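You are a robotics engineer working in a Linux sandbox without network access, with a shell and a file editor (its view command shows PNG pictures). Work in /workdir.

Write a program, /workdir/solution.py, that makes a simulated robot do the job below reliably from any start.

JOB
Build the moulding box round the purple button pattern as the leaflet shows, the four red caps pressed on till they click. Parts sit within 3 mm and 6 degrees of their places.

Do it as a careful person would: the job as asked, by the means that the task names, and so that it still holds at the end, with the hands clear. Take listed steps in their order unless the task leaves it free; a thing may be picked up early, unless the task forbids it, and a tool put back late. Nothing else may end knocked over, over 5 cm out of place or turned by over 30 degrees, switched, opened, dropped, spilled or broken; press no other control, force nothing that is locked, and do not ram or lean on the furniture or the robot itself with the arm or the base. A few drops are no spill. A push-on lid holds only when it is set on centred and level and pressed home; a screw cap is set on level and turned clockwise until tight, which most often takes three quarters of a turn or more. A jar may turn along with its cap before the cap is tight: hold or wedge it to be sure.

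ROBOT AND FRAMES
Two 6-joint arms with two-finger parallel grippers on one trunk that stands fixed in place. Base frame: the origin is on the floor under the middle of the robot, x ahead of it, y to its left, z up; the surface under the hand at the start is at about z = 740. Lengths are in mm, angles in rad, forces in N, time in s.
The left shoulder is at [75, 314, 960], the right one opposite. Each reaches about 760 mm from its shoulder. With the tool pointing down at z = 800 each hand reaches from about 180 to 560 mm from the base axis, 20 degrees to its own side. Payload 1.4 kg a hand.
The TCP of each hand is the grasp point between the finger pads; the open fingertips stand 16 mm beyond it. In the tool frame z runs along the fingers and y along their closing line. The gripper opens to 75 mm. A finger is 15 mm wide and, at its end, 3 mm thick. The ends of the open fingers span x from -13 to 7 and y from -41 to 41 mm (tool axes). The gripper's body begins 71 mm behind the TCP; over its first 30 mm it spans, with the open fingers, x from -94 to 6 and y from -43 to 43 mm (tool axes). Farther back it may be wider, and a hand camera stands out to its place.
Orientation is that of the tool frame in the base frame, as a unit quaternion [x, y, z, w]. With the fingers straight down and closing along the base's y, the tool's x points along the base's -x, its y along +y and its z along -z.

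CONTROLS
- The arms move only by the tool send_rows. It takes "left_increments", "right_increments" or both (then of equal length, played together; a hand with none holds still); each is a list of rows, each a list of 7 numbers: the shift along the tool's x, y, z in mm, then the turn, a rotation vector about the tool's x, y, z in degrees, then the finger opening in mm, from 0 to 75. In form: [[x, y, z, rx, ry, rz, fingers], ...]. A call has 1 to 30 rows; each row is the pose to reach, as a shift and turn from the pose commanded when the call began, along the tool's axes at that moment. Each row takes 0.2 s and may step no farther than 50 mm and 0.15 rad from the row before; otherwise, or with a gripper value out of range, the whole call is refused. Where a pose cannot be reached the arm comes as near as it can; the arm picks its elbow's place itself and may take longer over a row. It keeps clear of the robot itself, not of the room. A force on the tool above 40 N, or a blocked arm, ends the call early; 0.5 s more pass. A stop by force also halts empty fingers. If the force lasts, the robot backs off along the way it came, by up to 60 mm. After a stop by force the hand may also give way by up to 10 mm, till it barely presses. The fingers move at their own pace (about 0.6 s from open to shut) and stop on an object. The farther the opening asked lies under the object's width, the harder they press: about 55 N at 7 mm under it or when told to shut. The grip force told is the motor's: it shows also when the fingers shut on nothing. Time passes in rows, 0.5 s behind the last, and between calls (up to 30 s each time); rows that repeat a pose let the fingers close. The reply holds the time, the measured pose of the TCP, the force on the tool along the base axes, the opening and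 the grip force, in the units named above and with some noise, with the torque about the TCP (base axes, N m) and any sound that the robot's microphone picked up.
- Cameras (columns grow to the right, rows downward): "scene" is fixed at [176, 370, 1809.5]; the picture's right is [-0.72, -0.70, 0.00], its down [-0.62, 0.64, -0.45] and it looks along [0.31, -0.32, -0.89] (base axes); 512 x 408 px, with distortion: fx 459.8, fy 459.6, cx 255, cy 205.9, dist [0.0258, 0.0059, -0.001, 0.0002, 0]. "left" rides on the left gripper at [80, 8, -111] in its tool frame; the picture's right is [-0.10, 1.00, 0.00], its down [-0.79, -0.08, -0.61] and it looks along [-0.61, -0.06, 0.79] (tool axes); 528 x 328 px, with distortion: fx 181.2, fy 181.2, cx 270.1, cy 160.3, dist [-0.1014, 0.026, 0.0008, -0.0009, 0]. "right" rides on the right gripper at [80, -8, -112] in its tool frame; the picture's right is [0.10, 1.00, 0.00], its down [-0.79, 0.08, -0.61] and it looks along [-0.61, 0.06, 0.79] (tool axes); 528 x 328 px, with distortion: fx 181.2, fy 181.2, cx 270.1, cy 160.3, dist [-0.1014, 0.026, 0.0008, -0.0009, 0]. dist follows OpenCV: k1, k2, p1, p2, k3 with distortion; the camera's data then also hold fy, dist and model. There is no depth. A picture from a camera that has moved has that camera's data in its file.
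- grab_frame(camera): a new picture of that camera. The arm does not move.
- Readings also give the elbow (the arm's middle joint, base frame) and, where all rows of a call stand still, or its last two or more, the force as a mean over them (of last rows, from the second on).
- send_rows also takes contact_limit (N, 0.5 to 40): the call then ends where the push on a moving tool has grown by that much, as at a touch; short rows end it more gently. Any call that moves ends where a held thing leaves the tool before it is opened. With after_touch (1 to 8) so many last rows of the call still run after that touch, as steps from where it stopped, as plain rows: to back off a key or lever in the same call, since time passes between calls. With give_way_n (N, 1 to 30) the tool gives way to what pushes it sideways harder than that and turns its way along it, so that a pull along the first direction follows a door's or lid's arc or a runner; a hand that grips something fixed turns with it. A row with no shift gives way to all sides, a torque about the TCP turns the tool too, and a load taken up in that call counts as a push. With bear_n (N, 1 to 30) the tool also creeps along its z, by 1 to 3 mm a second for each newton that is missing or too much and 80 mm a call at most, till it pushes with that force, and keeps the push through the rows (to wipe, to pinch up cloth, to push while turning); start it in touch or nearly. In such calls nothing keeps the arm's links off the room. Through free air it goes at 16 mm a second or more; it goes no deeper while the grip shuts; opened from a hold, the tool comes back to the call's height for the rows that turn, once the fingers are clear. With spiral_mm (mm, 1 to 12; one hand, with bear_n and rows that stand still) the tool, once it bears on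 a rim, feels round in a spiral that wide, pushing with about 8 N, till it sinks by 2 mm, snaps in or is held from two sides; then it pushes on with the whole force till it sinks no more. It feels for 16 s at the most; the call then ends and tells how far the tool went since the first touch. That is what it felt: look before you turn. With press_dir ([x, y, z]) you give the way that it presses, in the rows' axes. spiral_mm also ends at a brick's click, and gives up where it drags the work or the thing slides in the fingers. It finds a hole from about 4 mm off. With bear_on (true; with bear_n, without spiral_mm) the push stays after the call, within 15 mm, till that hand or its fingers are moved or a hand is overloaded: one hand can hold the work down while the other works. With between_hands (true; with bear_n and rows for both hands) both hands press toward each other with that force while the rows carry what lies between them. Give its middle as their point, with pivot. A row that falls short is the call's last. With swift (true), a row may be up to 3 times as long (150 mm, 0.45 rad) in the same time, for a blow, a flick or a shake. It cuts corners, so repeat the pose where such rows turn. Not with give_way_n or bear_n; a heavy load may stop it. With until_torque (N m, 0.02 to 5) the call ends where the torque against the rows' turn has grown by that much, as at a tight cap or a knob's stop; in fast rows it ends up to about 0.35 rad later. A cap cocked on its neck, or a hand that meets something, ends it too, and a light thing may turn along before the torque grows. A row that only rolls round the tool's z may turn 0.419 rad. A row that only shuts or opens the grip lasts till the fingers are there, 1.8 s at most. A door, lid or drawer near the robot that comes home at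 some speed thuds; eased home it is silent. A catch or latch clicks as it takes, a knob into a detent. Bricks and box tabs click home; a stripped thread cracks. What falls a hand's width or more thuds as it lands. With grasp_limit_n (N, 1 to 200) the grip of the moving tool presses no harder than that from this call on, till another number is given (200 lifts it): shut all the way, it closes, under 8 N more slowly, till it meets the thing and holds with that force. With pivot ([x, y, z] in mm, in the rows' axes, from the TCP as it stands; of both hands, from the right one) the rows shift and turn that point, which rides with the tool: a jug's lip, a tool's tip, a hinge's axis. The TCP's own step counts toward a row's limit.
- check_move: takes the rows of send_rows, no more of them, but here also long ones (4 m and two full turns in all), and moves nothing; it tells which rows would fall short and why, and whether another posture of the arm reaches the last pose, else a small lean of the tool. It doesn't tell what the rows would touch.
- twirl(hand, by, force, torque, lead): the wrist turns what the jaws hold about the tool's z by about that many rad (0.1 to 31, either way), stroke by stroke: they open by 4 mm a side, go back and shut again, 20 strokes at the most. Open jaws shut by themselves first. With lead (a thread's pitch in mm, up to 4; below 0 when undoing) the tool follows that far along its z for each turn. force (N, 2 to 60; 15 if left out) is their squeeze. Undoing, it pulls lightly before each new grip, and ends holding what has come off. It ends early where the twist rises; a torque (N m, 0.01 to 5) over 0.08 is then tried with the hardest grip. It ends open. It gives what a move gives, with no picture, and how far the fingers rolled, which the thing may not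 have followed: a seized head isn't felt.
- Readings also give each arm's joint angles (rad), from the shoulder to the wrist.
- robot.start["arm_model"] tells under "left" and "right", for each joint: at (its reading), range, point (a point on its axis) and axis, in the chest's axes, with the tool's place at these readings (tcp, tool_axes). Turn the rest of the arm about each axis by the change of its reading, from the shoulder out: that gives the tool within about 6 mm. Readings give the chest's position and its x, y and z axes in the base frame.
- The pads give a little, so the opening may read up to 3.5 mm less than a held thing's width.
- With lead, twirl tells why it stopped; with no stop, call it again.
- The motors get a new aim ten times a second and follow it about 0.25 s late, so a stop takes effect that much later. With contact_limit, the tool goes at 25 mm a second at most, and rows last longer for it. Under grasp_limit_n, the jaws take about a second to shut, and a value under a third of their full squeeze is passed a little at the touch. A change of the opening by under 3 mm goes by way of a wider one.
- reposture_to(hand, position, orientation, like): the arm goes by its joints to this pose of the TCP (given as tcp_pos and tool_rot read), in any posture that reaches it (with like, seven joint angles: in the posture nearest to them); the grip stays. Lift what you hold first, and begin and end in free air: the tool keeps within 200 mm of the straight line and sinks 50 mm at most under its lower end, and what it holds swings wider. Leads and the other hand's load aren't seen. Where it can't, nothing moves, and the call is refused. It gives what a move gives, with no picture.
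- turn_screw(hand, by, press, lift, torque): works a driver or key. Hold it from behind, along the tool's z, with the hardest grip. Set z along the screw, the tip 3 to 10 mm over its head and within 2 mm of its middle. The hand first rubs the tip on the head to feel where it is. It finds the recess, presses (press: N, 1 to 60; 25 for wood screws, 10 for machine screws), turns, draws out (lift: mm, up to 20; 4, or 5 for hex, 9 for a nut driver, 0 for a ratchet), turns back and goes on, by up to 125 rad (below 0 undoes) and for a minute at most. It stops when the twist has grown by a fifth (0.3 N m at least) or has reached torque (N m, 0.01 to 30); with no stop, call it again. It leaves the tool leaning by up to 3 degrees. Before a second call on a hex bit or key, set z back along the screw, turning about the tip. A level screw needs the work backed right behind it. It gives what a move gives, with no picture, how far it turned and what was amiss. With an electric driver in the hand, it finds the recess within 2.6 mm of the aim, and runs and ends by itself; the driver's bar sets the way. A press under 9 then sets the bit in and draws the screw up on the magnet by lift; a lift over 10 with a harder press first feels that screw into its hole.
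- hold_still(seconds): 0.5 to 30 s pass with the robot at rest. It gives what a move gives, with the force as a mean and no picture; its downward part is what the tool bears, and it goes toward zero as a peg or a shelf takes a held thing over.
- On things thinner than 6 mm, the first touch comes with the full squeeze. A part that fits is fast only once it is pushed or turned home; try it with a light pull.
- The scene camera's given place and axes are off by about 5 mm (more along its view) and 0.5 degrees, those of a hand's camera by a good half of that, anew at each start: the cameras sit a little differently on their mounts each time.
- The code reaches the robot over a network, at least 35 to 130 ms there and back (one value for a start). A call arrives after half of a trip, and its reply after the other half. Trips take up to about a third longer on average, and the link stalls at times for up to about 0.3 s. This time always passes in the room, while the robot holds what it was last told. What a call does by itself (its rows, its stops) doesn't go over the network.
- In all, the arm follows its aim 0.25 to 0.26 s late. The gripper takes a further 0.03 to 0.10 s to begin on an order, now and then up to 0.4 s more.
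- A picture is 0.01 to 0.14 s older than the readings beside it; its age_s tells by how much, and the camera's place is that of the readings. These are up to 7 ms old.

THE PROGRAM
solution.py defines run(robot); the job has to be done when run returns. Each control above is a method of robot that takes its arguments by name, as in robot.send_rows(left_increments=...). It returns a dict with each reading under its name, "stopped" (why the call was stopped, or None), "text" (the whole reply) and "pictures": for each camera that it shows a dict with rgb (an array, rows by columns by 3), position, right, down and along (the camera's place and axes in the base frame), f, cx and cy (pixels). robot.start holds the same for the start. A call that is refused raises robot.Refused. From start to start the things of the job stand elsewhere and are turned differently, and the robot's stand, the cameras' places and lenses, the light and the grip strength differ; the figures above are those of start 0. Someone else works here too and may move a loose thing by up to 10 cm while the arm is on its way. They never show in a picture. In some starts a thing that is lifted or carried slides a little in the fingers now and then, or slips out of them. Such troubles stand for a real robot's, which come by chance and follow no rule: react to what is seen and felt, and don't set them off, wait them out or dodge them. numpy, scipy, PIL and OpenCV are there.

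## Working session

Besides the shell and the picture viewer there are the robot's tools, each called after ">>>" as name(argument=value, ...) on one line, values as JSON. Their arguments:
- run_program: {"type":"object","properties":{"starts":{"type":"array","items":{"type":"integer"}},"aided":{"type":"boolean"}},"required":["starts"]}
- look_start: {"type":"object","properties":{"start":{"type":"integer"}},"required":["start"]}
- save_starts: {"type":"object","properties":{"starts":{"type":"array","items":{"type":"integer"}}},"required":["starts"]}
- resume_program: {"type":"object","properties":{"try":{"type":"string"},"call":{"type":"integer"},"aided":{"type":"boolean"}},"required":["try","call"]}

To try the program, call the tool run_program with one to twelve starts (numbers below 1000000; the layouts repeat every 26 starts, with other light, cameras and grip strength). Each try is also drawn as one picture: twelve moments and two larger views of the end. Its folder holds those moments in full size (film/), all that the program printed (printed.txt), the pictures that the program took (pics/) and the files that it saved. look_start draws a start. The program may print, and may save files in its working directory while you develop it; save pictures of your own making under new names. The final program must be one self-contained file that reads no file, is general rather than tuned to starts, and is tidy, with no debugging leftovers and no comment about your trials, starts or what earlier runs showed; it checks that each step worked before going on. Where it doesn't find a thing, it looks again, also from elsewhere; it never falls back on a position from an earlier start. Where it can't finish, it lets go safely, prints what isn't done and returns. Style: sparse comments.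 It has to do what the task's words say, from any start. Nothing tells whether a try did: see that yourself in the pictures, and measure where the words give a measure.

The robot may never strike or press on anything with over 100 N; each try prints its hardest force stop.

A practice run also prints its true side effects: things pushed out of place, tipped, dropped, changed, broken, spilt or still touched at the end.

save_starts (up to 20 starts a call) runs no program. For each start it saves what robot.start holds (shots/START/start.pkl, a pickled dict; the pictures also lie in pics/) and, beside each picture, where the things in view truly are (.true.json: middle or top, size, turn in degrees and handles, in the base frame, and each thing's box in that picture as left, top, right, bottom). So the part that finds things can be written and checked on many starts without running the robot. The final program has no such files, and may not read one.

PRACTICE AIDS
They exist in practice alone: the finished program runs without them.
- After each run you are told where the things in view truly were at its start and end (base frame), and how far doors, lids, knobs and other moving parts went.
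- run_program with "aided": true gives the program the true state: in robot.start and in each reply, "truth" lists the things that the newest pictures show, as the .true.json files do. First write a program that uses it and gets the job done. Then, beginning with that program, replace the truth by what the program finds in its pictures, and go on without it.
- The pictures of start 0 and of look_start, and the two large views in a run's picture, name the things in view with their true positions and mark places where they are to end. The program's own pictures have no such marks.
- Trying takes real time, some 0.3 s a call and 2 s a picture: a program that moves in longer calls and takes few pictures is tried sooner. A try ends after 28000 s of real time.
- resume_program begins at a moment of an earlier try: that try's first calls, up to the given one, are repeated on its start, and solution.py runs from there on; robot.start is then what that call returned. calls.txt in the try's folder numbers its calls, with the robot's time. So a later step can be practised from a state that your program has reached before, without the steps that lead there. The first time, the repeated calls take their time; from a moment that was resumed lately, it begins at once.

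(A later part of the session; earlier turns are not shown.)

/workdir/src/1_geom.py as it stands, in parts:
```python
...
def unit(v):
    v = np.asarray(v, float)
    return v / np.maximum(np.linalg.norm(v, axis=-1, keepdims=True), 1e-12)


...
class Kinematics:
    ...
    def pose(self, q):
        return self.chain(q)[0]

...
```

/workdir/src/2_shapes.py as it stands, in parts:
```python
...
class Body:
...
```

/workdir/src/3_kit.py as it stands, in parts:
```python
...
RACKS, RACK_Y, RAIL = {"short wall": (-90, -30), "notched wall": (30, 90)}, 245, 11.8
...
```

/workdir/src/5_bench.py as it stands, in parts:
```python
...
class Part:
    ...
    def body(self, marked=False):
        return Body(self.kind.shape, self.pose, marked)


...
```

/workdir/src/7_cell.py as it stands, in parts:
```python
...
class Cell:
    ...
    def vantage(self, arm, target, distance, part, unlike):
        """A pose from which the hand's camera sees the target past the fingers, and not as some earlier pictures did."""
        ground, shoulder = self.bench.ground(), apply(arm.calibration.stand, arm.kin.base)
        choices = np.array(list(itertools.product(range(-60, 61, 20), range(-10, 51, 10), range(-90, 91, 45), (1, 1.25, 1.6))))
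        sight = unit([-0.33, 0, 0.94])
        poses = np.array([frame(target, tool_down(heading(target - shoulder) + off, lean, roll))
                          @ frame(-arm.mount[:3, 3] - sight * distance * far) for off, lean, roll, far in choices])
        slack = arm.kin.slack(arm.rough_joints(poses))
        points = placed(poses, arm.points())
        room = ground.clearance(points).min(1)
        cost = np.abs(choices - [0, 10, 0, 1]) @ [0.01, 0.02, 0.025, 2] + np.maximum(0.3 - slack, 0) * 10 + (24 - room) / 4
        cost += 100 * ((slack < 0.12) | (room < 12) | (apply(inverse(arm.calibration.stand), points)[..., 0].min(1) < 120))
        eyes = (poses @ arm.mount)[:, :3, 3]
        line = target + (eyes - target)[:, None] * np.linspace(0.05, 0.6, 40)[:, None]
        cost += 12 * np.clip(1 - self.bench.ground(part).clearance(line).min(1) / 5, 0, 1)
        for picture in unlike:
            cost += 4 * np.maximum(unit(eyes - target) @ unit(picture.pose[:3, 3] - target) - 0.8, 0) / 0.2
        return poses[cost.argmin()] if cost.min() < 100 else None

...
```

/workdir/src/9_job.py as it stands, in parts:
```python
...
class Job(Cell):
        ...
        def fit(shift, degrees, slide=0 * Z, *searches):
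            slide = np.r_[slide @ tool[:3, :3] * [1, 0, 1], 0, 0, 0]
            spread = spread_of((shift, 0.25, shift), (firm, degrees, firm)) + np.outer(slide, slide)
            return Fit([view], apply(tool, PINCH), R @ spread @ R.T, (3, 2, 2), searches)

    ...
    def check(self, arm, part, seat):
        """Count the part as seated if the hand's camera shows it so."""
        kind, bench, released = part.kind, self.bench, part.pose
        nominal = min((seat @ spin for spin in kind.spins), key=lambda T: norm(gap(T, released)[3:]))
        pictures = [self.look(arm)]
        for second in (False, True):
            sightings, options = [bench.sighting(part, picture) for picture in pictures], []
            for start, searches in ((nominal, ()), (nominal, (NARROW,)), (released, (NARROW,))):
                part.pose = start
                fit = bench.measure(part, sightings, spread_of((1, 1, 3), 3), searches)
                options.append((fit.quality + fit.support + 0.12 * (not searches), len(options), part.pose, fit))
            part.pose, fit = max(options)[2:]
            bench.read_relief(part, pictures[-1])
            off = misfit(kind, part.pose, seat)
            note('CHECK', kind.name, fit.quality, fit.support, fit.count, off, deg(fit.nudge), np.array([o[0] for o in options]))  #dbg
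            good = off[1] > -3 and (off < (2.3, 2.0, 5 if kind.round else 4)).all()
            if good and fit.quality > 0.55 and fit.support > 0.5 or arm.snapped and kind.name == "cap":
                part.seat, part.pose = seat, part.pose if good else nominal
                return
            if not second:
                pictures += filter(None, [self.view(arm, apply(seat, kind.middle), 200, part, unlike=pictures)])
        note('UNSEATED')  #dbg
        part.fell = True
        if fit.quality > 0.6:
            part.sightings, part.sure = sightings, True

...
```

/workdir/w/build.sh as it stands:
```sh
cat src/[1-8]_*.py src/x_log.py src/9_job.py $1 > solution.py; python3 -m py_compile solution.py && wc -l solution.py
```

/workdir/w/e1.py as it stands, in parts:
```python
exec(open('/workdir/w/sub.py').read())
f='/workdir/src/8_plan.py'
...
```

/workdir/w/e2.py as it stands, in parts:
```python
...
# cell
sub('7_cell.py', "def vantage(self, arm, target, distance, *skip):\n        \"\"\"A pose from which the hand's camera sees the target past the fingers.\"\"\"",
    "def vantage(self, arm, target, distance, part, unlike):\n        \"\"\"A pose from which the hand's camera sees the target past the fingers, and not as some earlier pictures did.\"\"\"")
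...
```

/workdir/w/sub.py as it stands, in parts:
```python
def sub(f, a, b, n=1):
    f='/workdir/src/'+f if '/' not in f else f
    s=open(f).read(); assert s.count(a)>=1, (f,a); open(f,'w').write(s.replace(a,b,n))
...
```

View /workdir/w/a.png

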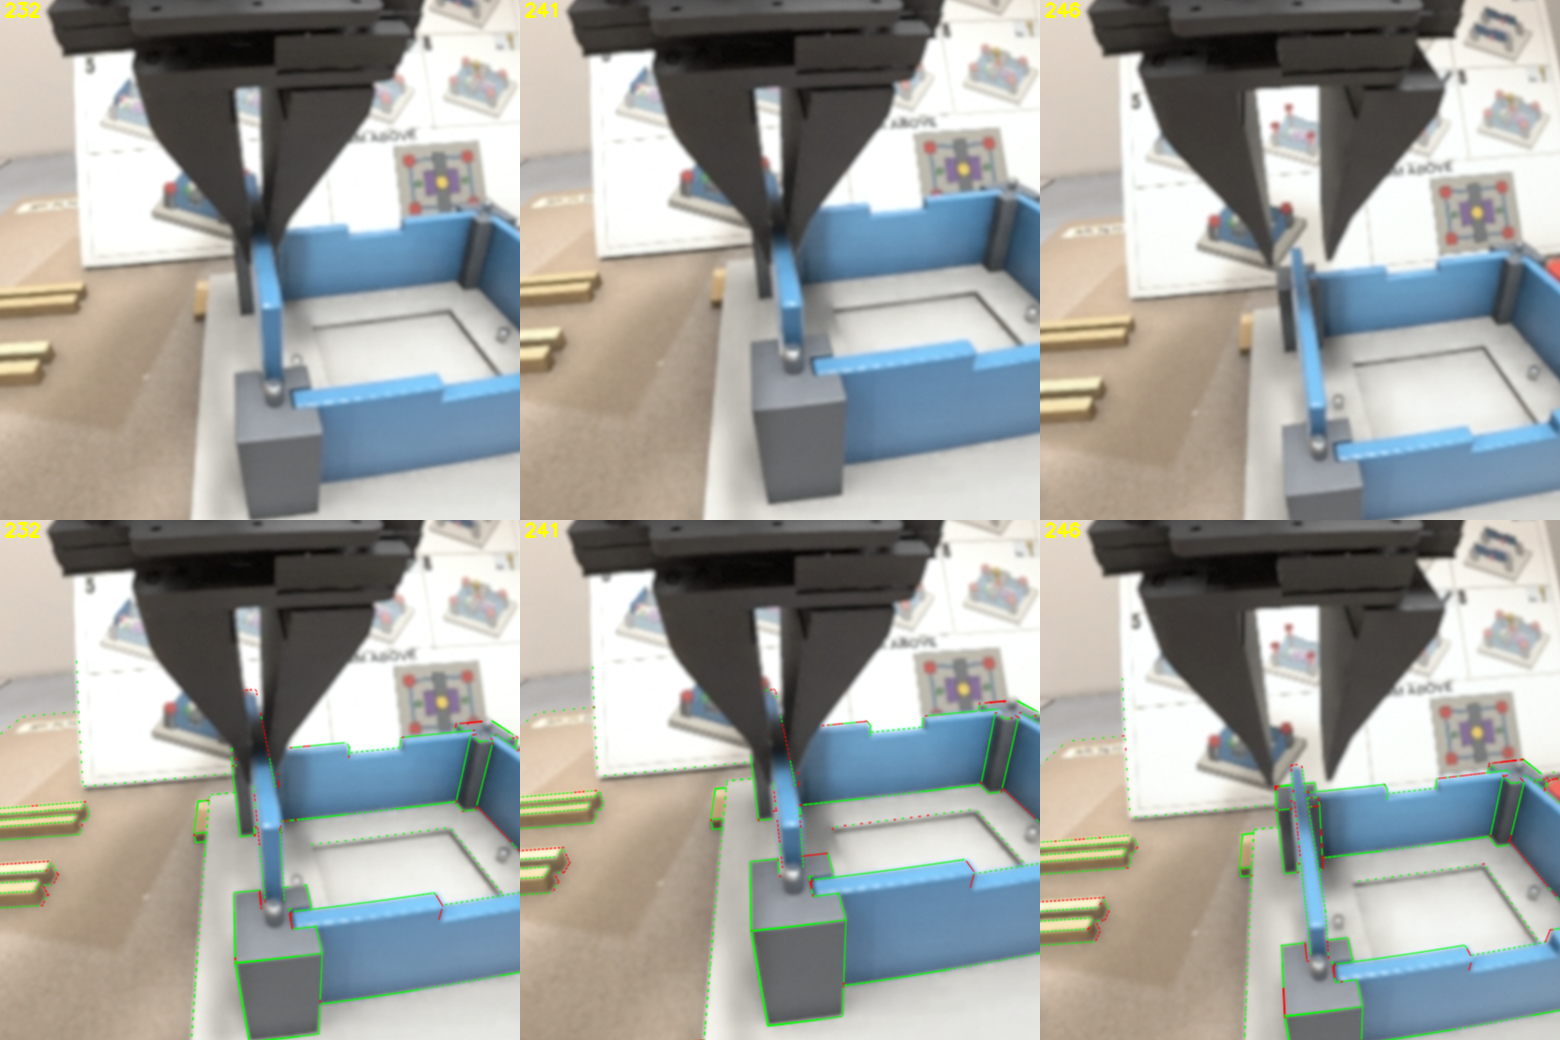

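```bash
cd /workdir; for s in 286 290 295 301 309; do echo "== $s"; awk '/===== short wall/{p=1} p' runs/045_start$s/trace.txt | grep -E "=====|TOSS|FETCH|DELIVER|PECK|SLID|CHECK|UNSEATED|DROPPED|NO ROUTE|HANDOVER|SHOVE|STUDY" | grep -v -E "===== (cap|bridge|pin)" | awk '{ if ($3=="PECK") {n++; z=$NF; if (z=="]") z=$(NF-1); zs=zs" "z; next} if (n) {print "    pecks", n, zs; n=0; zs=""} print }' | cut -c1-130 | head -48; done
```

```text
== 286
[111 146s] ===== short wall
[111 146s] FETCH short wall left 0.60 [-90.   245.02  23.98] lean 35.97 opening 24.00 rise 27.07
[124 169s] TOSS fake short wall 8.15 -1.00
[124 169s] DELIVER True [  0. -68.  28.] tilt 0.00 lean 35.26 depth 40.00
    pecks 2  4.86] -3.55]
[188 238s] CHECK short wall 0.97 0.79 72 [ 0.13 -0.66  0.86] [-0.04  0.12 -0.66 -0.54 -0.67 -0.01] [1.89 1.77 1.84]
[188 238s] ===== short wall
[188 238s] FETCH short wall left 0.00 [-29.95 245.03  23.78] lean 17.96 opening 24.00 rise 33.33
[204 258s] TOSS fake short wall 4.19 0.35
[204 258s] DELIVER True [ 0. 68. 20.] tilt 0.00 lean 18.67 depth 48.00
    pecks 1  3.27]
[244 301s] SLID [ 0.69 -0.08 -6.46 -0.08 -2.32 -0.11]
[263 320s] DELIVER False [-90. 245.   0.] tilt 0.00 lean 16.36 depth 11.80
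    pecks 1  -9.43]
[291 351s] FETCH short wall left 0.35 [-90.01 245.59  23.66] lean 29.98 opening 24.00 rise 26.89
[303 362s] DELIVER True [ 0. 68. 20.] tilt 0.00 lean 30.02 depth 48.00
    pecks 5  -0.66] 0.07] -0.02] -0.62] -7.33]
[410 468s] CHECK short wall 1.00 0.95 64 [ 0.31 -0.58  1.04] [-0.06 -0.3  -0.58 -0.95 -0.35  0.24] [2.07 1.95 1.97]
== 290
[124 160s] ===== short wall
[124 160s] FETCH short wall left 0.85 [-89.86 244.9   24.06] lean 48.00 opening 24.00 rise 27.05
[136 178s] TOSS fake short wall 7.83 -0.00
[136 178s] DELIVER True [  0.  -68.   44.1] tilt 2.00 lean 47.97 depth 24.00
    pecks 3  6.38] 6.66] -4.56]
[200 254s] CHECK short wall 0.97 0.97 39 [0.15 0.01 0.72] [ 0.02 -0.15  0.01  0.56  0.2  -0.4 ] [2.07 1.95 1.37]
[200 254s] ===== short wall
[200 254s] FETCH short wall left 0.35 [-29.66 244.88  23.8 ] lean 30.03 opening 24.00 rise 26.86
[212 270s] TOSS fake short wall 5.91 -2.08
[212 270s] DELIVER True [ 0. 68. 20.] tilt 0.00 lean 28.11 depth 48.00
    pecks 1  5.38]
[225 289s] SLID [ 0.49  0.18 -6.14 -0.51  1.88  0.07]
    pecks 1  -8.3
[262 325s] CHECK short wall 1.00 0.83 64 [ 0.08 -0.46  0.99] [-0.08 -0.02 -0.46 -0.54 -0.8   0.24] [1.95 1.84 1.83]
== 295
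[119 153s] ===== short wall
[119 153s] FETCH short wall left 0.85 [-89.91 244.89  23.96] lean 47.97 opening 24.00 rise 27.04
[132 172s] TOSS fake short wall 5.82 -0.00
[132 172s] DELIVER True [ -0.  -68.   44.1] tilt 2.00 lean 48.56 depth 24.02
    pecks 7  4.54] 4.22] 3.63] 4.4 3.8 3.46] 4.96]
[252 297s] DELIVER False [-90. 185.   0.] tilt 0.00 lean 48.49 depth 11.80
    pecks 6  5.08] 5.1 5.29] 5.68] 5.23] 5.57]
[404 454s] DELIVER False [-90. 230.   0.] tilt 0.00 lean 48.57 depth 11.80
    pecks 7  4.68] 4.9 5.74] 5.21] 4.97] 4.6 4.3
[529 578s] DELIVER False [-125. -175.    0.] tilt 0.00 lean 48.53 depth 0
[543 597s] FETCH short wall right 0.00 [-120.95 -176.33   23.71] lean 23.61 opening 24.00 rise 34.09
[562 627s] DELIVER True [  0. -68.  20.] tilt 0.00 lean 23.65 depth 48.00
    pecks 1  -5.9
[579 648s] CHECK short wall 1.00 0.97 60 [ 0.21 -0.77  0.84] [-0.    0.21 -0.77  0.8   0.25  0.03] [2.09 1.94 1.95]
[579 648s] ===== short wall
[579 648s] FETCH short wall left 0.35 [-29.78 244.96  23.67] lean 30.04 opening 24.00 rise 26.85
[594 672s] TOSS fake short wall 6.44 4.25
[594 672s] DELIVER True [ 0. 68. 28.] tilt 0.00 lean 34.29 depth 40.00
[607 690s] DELIVER False [-90. 245.   0.] tilt 0.00 lean 34.17 depth 11.80
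[616 705s] DELIVER False [-30. 245.   0.] tilt 0.00 lean 34.18 depth 11.80
[624 714s] DELIVER False [-90. 200.   0.] tilt 0.00 lean 34.25 depth 11.80
[632 722s] DELIVER False [-90. 290.   0.] tilt 0.00 lean 34.25 depth 11.80
    pecks 7  4.68] 4.17] 4.66] 4.18] 5.22] 4.82] 4.63]
[805 891s] DELIVER False [-30. 200.   0.] tilt 0.00 lean 34.26 depth 11.80
    pecks 2  8.17] -2.94]
[852 940s] DELIVER False [-30. 290.   0.] tilt 0.00 lean 34.28 depth 11.80
    pecks 3  4.48] 4.56] 4.59]
[926 1013s] DELIVER False [-30. 290.   0.] tilt 0.00 lean 34.25 depth 11.80
[941 1037s] FETCH short wall left 0.85 [-29.97 291.52  23.68] lean 42.03 opening 24.00 rise 27.08
[954 1057s] DELIVER True [ 0. 68. 36.] tilt 0.00 lean 41.97 depth 32.00
    pecks 7  -0.3 0.52] 1.05] -0.46] -0.62] -0.74] -1.3
[1059 1168s] DELIVER False [-90. 290.   0.] tilt 0.00 lean 41.74 depth 11.80
    pecks 1  -0.76]
[1089 1202s] FETCH short wall left 0.75 [-90.77 285.64  23.72] lean 17.99 opening 24.00 rise 33.42
[1102 1222s] DELIVER True [ 0. 68. 36.] tilt 0.00 lean 17.92 depth 32.00
    pecks 1  -6.72]
[1121 1245s] CHECK short wall 1.00 0.89 45 [ 0.38 -0.64  1.42] [-0.07 -0.37 -0.64 -1.38  0.3   0.13] [2.01 1.89 1.83]
== 301
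[122 176s] ===== short wall
[122 176s] FETCH short wall left 0.00 [-29.78 244.94  23.87] lean 23.96 opening 24.00 rise 33.62
[135 198s] TOSS fake short wall 9.83 6.14
[135 198s] DELIVER True [  0. -68.  36.] tilt 0.00 lean 30.31 depth 32.00
    pecks 1  3.99]
[174 244s] DELIVER False [-30. 245.   0.] tilt 0.00 lean 30.24 depth 11.80
[183 258s] DELIVER False [-30. 245.   0.] tilt 0.00 lean 30.24 depth 11.80
    pecks 2  0.56] 0.53]
[244 327s] DELIVER False [ 30. 245.   0.] tilt 0.00 lean 30.21 depth 11.80
    pecks 2  0.52] 0.56]
[309 400s] DELIVER False [ 30. 245.   0.] tilt 0.00 lean 30.23 depth 11.80
    pecks 1  0.97]
[368 483s] DELIVER False [ 90. 245.   0.] tilt 0.00 lean 30.23 depth 11.80
[382 510s] DELIVER False [ 90. 245.   0.] tilt 0.00 lean 30.23 depth 11.80
[398 539s] DELIVER False [-30. 290.   0.] tilt 0.00 lean 30.23 depth 11.80
[426 584s] FETCH short wall left 0.00 [-30.06 289.52  23.64] lean 17.93 opening 24.00 rise 33.45
[437 596s] DELIVER True [  0. -68.  20.] tilt 0.00 lean 18.28 depth 48.00
[455 622s] DELIVER False [ 30. 260.   0.] tilt 0.00 lean 18.15 depth 11.80
[482 655s] DELIVER False [-30. 260.   0.] tilt 0.00 lean 18.14 depth 11.80
    pecks 1  -7.76]
[500 671s] FETCH short wall left 0.35 [-89.85 244.84  24.15] lean 41.99 opening 24.00 rise 27.14
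[513 692s] DELIVER True [  0. -68.  36.] tilt 0.00 lean 42.06 depth 32.00
    pecks 1  -6.89]
[535 720s] CHECK short wall 0.86 1.00 58 [ 0.06 -0.12  0.42] [ 0.03  0.06 -0.12  0.28  0.08 -0.31] [1.98 1.86 1.4 ]
[535 720s] ===== short wall
[535 720s] FETCH short wall left 0.00 [-29.26 260.93  23.68] lean 6.39 opening 24.00 rise 33.05
[558 752s] TOSS fake short wall 8.38 0.16
[558 752s] DELIVER True [ 0. 68. 20.] tilt 0.00 lean 6.26 depth 48.00
[583 785s] DELIVER False [-30. 245.   0.] tilt 0.00 lean 6.01 depth 11.80
    pecks 1  -5.36]
[623 835s] FETCH short wall left 0.00 [-30.78 243.02  23.66] lean 18.25 opening 24.00 rise 34.18
[635 846s] DELIVER True [ 0. 68. 20.] tilt 0.00 lean 18.27 depth 48.00
    pecks 1  -8.28]
[666 883s] CHECK short wall 0.94 0.85 77 [ 1.7  -0.57  3.75] [-0.15 -1.69 -0.57 -3.75 -0.19 -0.02] [1.9  1.78 1.79]
== 309
[100 134s] ===== short wall
[100 134s] FETCH short wall left 1.10 [-89.97 244.9   23.82] lean 47.98 opening 24.00 rise 27.00
[112 152s] TOSS fake short wall 9.91 -0.00
[112 152s] DELIVER True [  0.  -68.   44.1] tilt 2.00 lean 48.08 depth 24.00
[116 164s] SLID [  0.36  -0.35 -11.05   0.32 -10.19  -0.22]
[116 164s] DELIVER False [-90. 245.   0.] tilt 0.00 lean 37.88 depth 11.80
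[125 181s] DELIVER False [-90. 185.   0.] tilt 0.00 lean 37.90 depth 11.80
    pecks 7  -0.57] -0.15] -1.3 -0.76] -1.45] -0.36] -2.34]
[230 284s] DELIVER False [-90. 290.   0.] tilt 0.00 lean 37.88 depth 11.80
[239 297s] DELIVER False [-90. 305.   0.] tilt 0.00 lean 37.90 depth 11.80
    pecks 7  -1.34] -1.82] -1.1 -1.72] -0.89] -1.63] -1.49]
[356 421s] DELIVER False [-90. 245.   0.] tilt 0.00 lean 37.89 depth 11.80
[365 440s] DELIVER False [-90. 185.   0.] tilt 0.00 lean 38.12 depth 11.80
    pecks 7  -1.71] -0.89] 1.03] -1.82] -1.96] -0.9 -1.37]
[447 523s] DELIVER False [-90. 290.   0.] tilt 0.00 lean 37.88 depth 11.80
[472 557s] FETCH short wall left 1.10 [-29.86 244.96  23.61] lean 48.04 opening 24.00 rise 27.03
[484 571s] DELIVER True [  0. -68.  36.] tilt 0.00 lean 48.74 depth 32.00
    pecks 7  -0.84] -1. -0.39] -0.92] -2.48] -1.8 4.35]
[587 681s] DELIVER False [-30. 245.   0.] tilt 0.00 lean 48.48 depth 11.80
    pecks 1  -1.77]
[608 710s] FETCH short wall left 0.60 [-30.24 240.67  23.68] lean 53.97 opening 24.00 rise 34.60
[620 722s] DELIVER True [  0. -68.  20.] tilt 0.00 lean 53.03 depth 48.00
    pecks 1  -7.89]
[645 753s] CHECK short wall 0.98 0.90 41 [ 0.09 -0.14  0.47] [ 0.04 -0.08 -0.14 -0.14  0.43  0.12] [2.   1.9  1.95]
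[645 753s] ===== short wall
[645 753s] FETCH short wall left 0.35 [-86.43 283.24  23.56] lean 31.12 opening 24.00 rise 28.79
[650 764s] FETCH short wall left 0.35 [-90.   282.86  23.7 ] lean 30.00 opening 24.00 rise 26.81
[653 767s] STUDY short wall [-90.   282.86  23.7 ]
[660 781s] FETCH short wall left 5.41 [-111.45  301.37   10.89] lean 16.54 opening 54.50 rise 34.25
[673 802s] TOSS fake short wall 9.66 -0.00
[673 802s] HANDOVER left 6.00
[698 847s] DELIVER True [ 0. 68. 36.] tilt 0.00 lean 47.16 depth 32.00
    pecks 7  -1.59] -0.41] -0.74] -0.21] -1.21] -1.4 -1.74]
[812 964s] DELIVER False [-90. 185.   0.] tilt 0.00 lean 47.13 depth 11.80
    pecks 1  -7.31]
[837 994s] FETCH short wall left 0.35 [-90.53 184.43  23.7 ] lean 30.02 opening 24.00 rise 26.88
[855 1023s] DELIVER True [ 0. 68. 20.] tilt 0.00 lean 30.54 depth 48.00
    pecks 7  -0.66] 0.39] -0.17] 0.3 -0.22] 0.22] -0.83]
[953 1126s] DELIVER False [-30. 245.   0.] tilt 0.00 lean 30.55 depth 11.80
    pecks 1  -6.46]
[977 1152s] FETCH short wall left 0.35 [-30.36 245.24  23.66] lean 41.96 opening 24.00 rise 27.13
[989 1163s] DELIVER True [ 0.  68.  36.1] tilt 2.00 lean 41.56 depth 31.99
    pecks 6  -0.79] 0.15] -0.25] -0.79] 0.51] -0.76]
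[1083 1259s] CHECK short wall 0.88 0.85 60 [ 1.06 -0.33  3.02] [-0.11 -1.06 -0.33 -2.99  0.47 -0.07] [1.85 1.73 1.5 ]
```

```bash
cd /workdir; cat w/sub.py; sed -n 1,110p src/5_bench.py; ls -la runs/04*/log.pkl | head
```

```text
def sub(f, a, b, n=1):
    f='/workdir/src/'+f if '/' not in f else f
    s=open(f).read(); assert s.count(a)>=1, (f,a); open(f,'w').write(s.replace(a,b,n))
def between(f, a, b, new):
    f='/workdir/src/'+f if '/' not in f else f
    s=open(f).read(); i=s.index(a); j=s.index(b,i) if b else len(s); open(f,'w').write(s[:i]+new+s[j:])


# ---------------------------------------------------------------- the bench

class Part:
    """A part's pose, the pictures that have shown it there, and whether that is enough to grasp it by."""

    def __init__(self, kind, pose=None, fell=False):
        self.kind, self.fell, self.seat, self.relief = kind, fell, None, ()
        self.leniency = 0.0  # mm of their usual room that the fingers may do without to get at it
        self.put(pose)

    def put(self, pose):
        self.pose, self.sightings, self.sure = pose, [], False

    @property
    def middle(self):
        return apply(self.pose, self.kind.middle)

    @property
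    def upright(self):
        return self.pose[2, 2] > 0.8

    def body(self, marked=False):
        return Body(self.kind.shape, self.pose, marked)


def varied(kind, pose, nudges):
    """The pose nudged about the part's middle in several ways."""
    motions = np.tile(np.eye(4), (len(nudges), 1, 1))
    middle = apply(pose, kind.middle)
    motions[:, :3, :3] = Rotation.from_rotvec(nudges[:, 3:]).as_matrix()
    motions[:, :3, 3] = middle + nudges[:, :3] - motions[:, :3, :3] @ middle
    return motions @ pose


def dropped(kind, poses, ground):
    poses = poses.copy()
    poses[..., 2, 3] += ground.lift(placed(poses, kind.points))
    return poses


def settled(kind, pose, ground):
    """The pose in which the part comes to rest if it may tip but not slide."""
    a = np.arange(16) * math.pi / 8
    tips = np.vstack([np.zeros(6), np.c_[np.zeros((16, 3)), np.cos(a), np.sin(a), 0 * a]])
    for degrees in (5, 2, 0.7):
        for _ in range(9):
            options = dropped(kind, varied(kind, pose, tips * math.radians(degrees)), ground)
            best = np.argmin(options[:, 2, :3] @ kind.middle + options[:, 2, 3] + 0.01 * tips.any(1))
            pose = options[best]
            if best == 0:
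                break
    up = pose[:3, np.abs(pose[2, :3]).argmax()]
    if angle(up, Z * up[2]) < 1.3:
        pose = dropped(kind, varied(kind, pose, np.r_[0, 0, 0, rotvec(swing(up, Z * up[2]))][None])[0], ground)
    return pose


def racked(kind, pose):
    """The pose squared up in the rack that the part stands in; None if it stands in none."""
    for (x, _), spin in itertools.product(RAILS, kind.spins) if kind.name in RACKS else ():
        rack = frame((x, np.clip(pose[1, 3], RACK_Y - 95, RACK_Y + 95), 0), turn(Z, 90)) @ spin
        if norm(gap(pose, rack)[:3]) < 5 and norm(gap(pose, rack)[3:]) < 0.2:
            return rack
    return None


def over_base(place, margin=0):
    return bool((np.abs(place[:2]) < np.add((85, 100), margin)).all())


def find_base(picture):
    """A rough frame of the base in the robot's, from the colours of the plate, the racked walls and the board."""
    light, board = picture.features[..., 0], picture.coloured("board")
    blue = np.clip((np.median(picture.warm) - picture.warm - 0.25) * 3, 0, 1)
    white = np.clip((light - cv2.GaussianBlur(light, (0, 0), 25)) * 4, -1, 1)
    around = [(x, y, 0) for x in range(-180, 120, 30) for y in range(-350, 351, 50) if abs(x) > 100 or abs(y) > 110]
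    clues = [(blue, 3.0, [(x, RACK_Y + y, 38) for x, _ in RAILS for y in range(-40, 41, 16)]),
             (white, 1.0, [(x, y, PLATE) for x in range(-75, 76, 25) for y in range(-90, 91, 30)]),
             (-white, 0.7, [(x, y, 55) for x, y in POSTS]), (board, 1.0, around)]
    places = np.array(list(itertools.product(range(360, 760, 10), range(-300, 301, 10), [BENCH_LEVEL])))
    images = [cv2.GaussianBlur(image, (0, 0), 2) for image, _, _ in clues]
    options = []
    for degrees in range(-24, 25, 6):
        score = np.full(len(places), -abs(degrees) / 200)
        for image, (_, weight, points) in zip(images, clues):
            uv = picture.pixels(places[:, None] + np.array(points) @ turn(Z, degrees).T)
            score += weight * (sample(image, uv) * picture.inside(uv)).mean(1)
        options.append((score.max(), degrees, score.argmax()))
    _, degrees, best = max(options)
    return frame(places[best], turn(Z, degrees))


class Bench:
    """What is known of the things on the bench."""

    def __init__(self):
        counts = {"pattern": 1, "cone": 2, "cap": 4, "bridge": 1, "pin": 1}
        self.parts = [Part(KINDS[name]) for name, count in counts.items() for _ in range(count)]
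        self.parts += [Part(KINDS[name], frame((x, RACK_Y, 0), turn(Z, 90))) for name in RACKS for x in RACKS[name]]
        self.fixture = Ground([Body(BOARD), Body(BASE)])

    def standing(self, *skip):
        return [part for part in self.parts if part.pose is not None and part not in skip]

    def bodies(self, *skip):
        return [Body(BOARD), Body(BASE)] + [part.body() for part in self.standing(*skip)]

    def ground(self, *skip):
-rw-r--r-- 1 agent agent 38877022 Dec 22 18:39 runs/045_start290/log.pkl
-rw-r--r-- 1 agent agent 36220701 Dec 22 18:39 runs/045_start298/log.pkl
```

```bash
cd /workdir; cat w/gs.py; python3 - <<'EOF'
exec(open('/workdir/w/sub.py').read())
sub('5_bench.py','''    def body(self, marked=False):
        return Body(self.kind.shape, self.pose, marked)
''','''    def body(self, marked=False):
        return Body(self.kind.shape, self.pose, marked)

    def edge_on(self, eyes):
        """How nearly a wall shows these eyes only its edge, which doesn't tell its height: 0 to 1."""
        return (self.kind.name in RACKS) * np.maximum(1 - np.abs(unit(eyes - self.middle) @ self.pose[:3, 1]) / 0.55, 0)
''')
sub('7_cell.py','''        for picture in unlike:
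''','''        cost += 10 * part.edge_on(eyes) if part else 0
        for picture in unlike:
''')
sub('9_job.py','''            if good and fit.quality > 0.55 and fit.support > 0.5 or arm.snapped and kind.name == "cap":
''','''            shown = fit.quality > 0.55 and fit.support > 0.5 and (second or part.edge_on(pictures[0].pose[:3, 3]) < 0.5)
            if good and shown or arm.snapped and kind.name == "cap":
''')
EOF
sed -n 110,200p src/5_bench.py
```

```text
"""gauge tests on logged pictures: false slides with the true anchor, and recovery from a displaced anchor"""
exec(open('/workdir/w/dev.py').read())
import types
def trial(R,n,anchor):
    p=R.pic(n); k=p.k; kind=KINDS[k['held'][0]]
    bench=Bench(); bench.parts=[Part(KINDS[a],T) for a,T,s in k['parts'] if T is not None]
    arm=types.SimpleNamespace(held=Part(kind),anchor=anchor,in_hand=anchor,held_width=k['opening']+1,former=None,illusions=[])
    job=Job.__new__(Job); job.bench=bench; job.gauge(arm,p); return arm
def err(a,b,kind): return apart(a,b,kind.points)
if __name__=='__main__':
    rng=np.random.default_rng(1)
    for name in sys.argv[1:]:
        R=Run(name); ns=[n for n,k in sorted(R.kept.items()) if k['held'] and k['held'][0]=='short wall']
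        if '186' in name: ns=[n for n in ns if n>=421]
        ns=ns[1:6]; truth=R.kept[ns[0]]['held'][1]; kind=KINDS['short wall']; out=[]; rec=[]
        for n in ns:
            out.append(max(err(trial(R,n,truth).in_hand,truth,kind) for _ in range(3)))
            for v in ([0,0,7,0,0,0],[0,0,-7,0,0,0],[6,0,0,0,0,0],[0,0,0,0,0.15,0],[0,0,0,0,-0.15,0]):
                rec.append(err(trial(R,n,pivoted(PINCH,np.array(v,float))@truth).in_hand,truth,kind))
        print(name,'false',np.array(out).round(1),'recovered',(np.reshape(rec,(-1,5))<4).sum(0),np.median(np.reshape(rec,(-1,5)),0).round(1))

    def bodies(self, *skip):
        return [Body(BOARD), Body(BASE)] + [part.body() for part in self.standing(*skip)]

    def ground(self, *skip):
        return Ground([Body(HALO, part.pose) if part.kind.name == "pin" and part.upright else part.body()
                       for part in self.standing(*skip)], self.fixture)

    def register(self, picture, spread, base_only=False):
        """Fit the picture's camera to the board and the base."""
        bodies = self.bodies()
        bodies[0].marked, bodies[1].marked = not base_only, True
        doubt = 180 * math.sqrt(spread[3:, 3:].trace() + spread[:3, :3].trace() / max(picture.pose[2, 3], 150) ** 2)
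        doubt *= picture.focal[0] / 180
        searches = (WIDE, NARROW) if doubt > 6 else (NARROW,) if doubt > 2.5 else ()
        return Fit([(picture, bodies, picture.robot)], picture.pose[:3, 3], spread, (4, 3, 2)[not searches:], searches)

    def white_balance(self, picture, before):
        """Gains that give the board its known colour, if enough of it shows."""
        uv = picture.grid(16).reshape(-1, 2)
        _, body, stuff, _ = cast(picture.pose[:3, 3], picture.rays(uv), self.bodies() + picture.robot)
        seen = sample(picture.raw, uv)[(body >= 0) & (stuff == STUFF.index("board"))]
        seen = seen[(seen.max(1) < 250) & (seen.min(1) > 25)]
        if len(seen) < 25:
            return before
        gains = np.array(COLOURS["board"]) / np.median(seen / seen.sum(1, keepdims=True), axis=0)
        return gains / gains.mean()

    def patches(self, part, place, pictures):
        others = self.bodies(part)
        return [Patch(p, part.kind, place, others) for p in pictures if p.inside(p.pixels(place), -10)]

    def shows(self, picture, part):
        """Shares of the part's silhouette in which the picture has its colour, and has not."""
        return sum((patch.tally(part.pose) for patch in self.patches(part, part.middle, [picture])), np.zeros(2))

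    def blobs(self, picture, kind):
        """Pixels in the middle of spots of a part's colour that nothing known accounts for."""
        bodies = self.bodies() + picture.robot
        mask = np.uint8(picture.coloured(kind.colour))
        if kind.colour == "grey":
            stuff, light = picture.stuff(bodies), picture.features[..., 0]
            dark = np.uint8(light < cv2.medianBlur(np.uint8(light * 36), 51) / 36 - 0.12)
            tinted, pale = (cv2.erode(np.uint8(made_of(stuff, *names)), np.ones((7, 7)))
                            for names in (("board", "wood", "blue", "purple"), ("table", "plate")))
            mask = cv2.morphologyEx(mask & (tinted | pale & dark), cv2.MORPH_OPEN, np.ones((3, 3)))
        _, labels, stats, _ = cv2.connectedComponentsWithStats(mask)
        for label in 1 + np.argsort(-stats[1:, 4])[:40]:
            uv = RNG.permutation(np.argwhere(labels == label))[:50, ::-1].astype(float)
            eye, rays = picture.pose[:3, 3], picture.rays(uv)
            depth, body, stuff, _ = cast(eye, rays, bodies)
            new = (body >= 0) & ~made_of(stuff, kind.colour, "paper", "finger")
            if new.mean() > 0.3:
                behind = np.median(eye + rays[new] * depth[new, None], axis=0)
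                area = stats[label, 4] * new.mean() / np.linalg.norm(picture.slopes(behind), 2) ** 2
                if area > 0.2 * kind.radius ** 2 and behind[0] < 300 and abs(behind[1]) < 600:
                    yield uv[new].mean(0), min(max(behind[2], 0), PLATE)

    def guesses(self, part, picture, uv, level, pictures):
        """The resting poses near a spot that match the silhouettes in all pictures, best first."""
        kind, ground, options = part.kind, self.ground(part), []
        steady = kind.name in ("pattern", "bridge") and not part.fell
        for rest in kind.rests[:1] if steady else kind.rests:
            height = -((kind.points - kind.middle) @ rest[2]).min()
            place = picture.on_level(uv, level + height)
            patches = self.patches(part, place, pictures)
            if not patches:
                continue
            spins = [0] if kind.round and abs(rest[2, 2]) > 0.9 else range(0, 360 if kind.round else 180, 15)
            atop = picture.on_level(uv, POST + height)
            poses = np.array([frame(at, turn(Z, a) @ rest) @ frame(-kind.middle)
                              for at in [place] + [atop] * over_base(atop) for a in spins])
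            for rounds in range(7):
                poses = dropped(kind, poses, ground)
                poses = poses[np.argsort(-sum(patch.scores(poses) for patch in patches))[:3]]
                if rounds in (2, 4):
                    poses = np.array([settled(kind, pose, ground) for pose in poses])
                sigma = np.array([1, 1, 0, 0, 0, 0.7 / kind.radius]) * kind.radius / 3 * 0.6 ** rounds
                poses = np.vstack([varied(kind, pose, np.vstack([np.zeros(6), RNG.normal(size=(14, 6)) * sigma]))
                                   for pose in poses])
            pose = settled(kind, poses[0], ground)
            tallies = np.array([patch.tally(pose) for patch in patches])
            matches = tallies[:, 0].max() > 0.2 and tallies[:, 0].sum() > 2.5 * tallies[:, 1].sum()
            score = sum(patch.scores(pose[None])[0] for patch in patches)
            options.append((matches * max(score, 0) * (1.15 if rest[2, 2] > 0.9 else 1), len(options), pose))
        best = max(options, default=[0])[0]
        poses = [pose for score, k, pose in sorted(options, reverse=True) if best > 0 and (score > 0.7 * best or k == 0)]
        lying = [pose for pose in poses if kind.round and abs(pose[2, 2]) < 0.5][:1]
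        return poses + [settled(kind, varied(kind, pose, math.pi * np.eye(6)[5:])[0], ground) for pose in lying]

    def discover(self, pictures):
```

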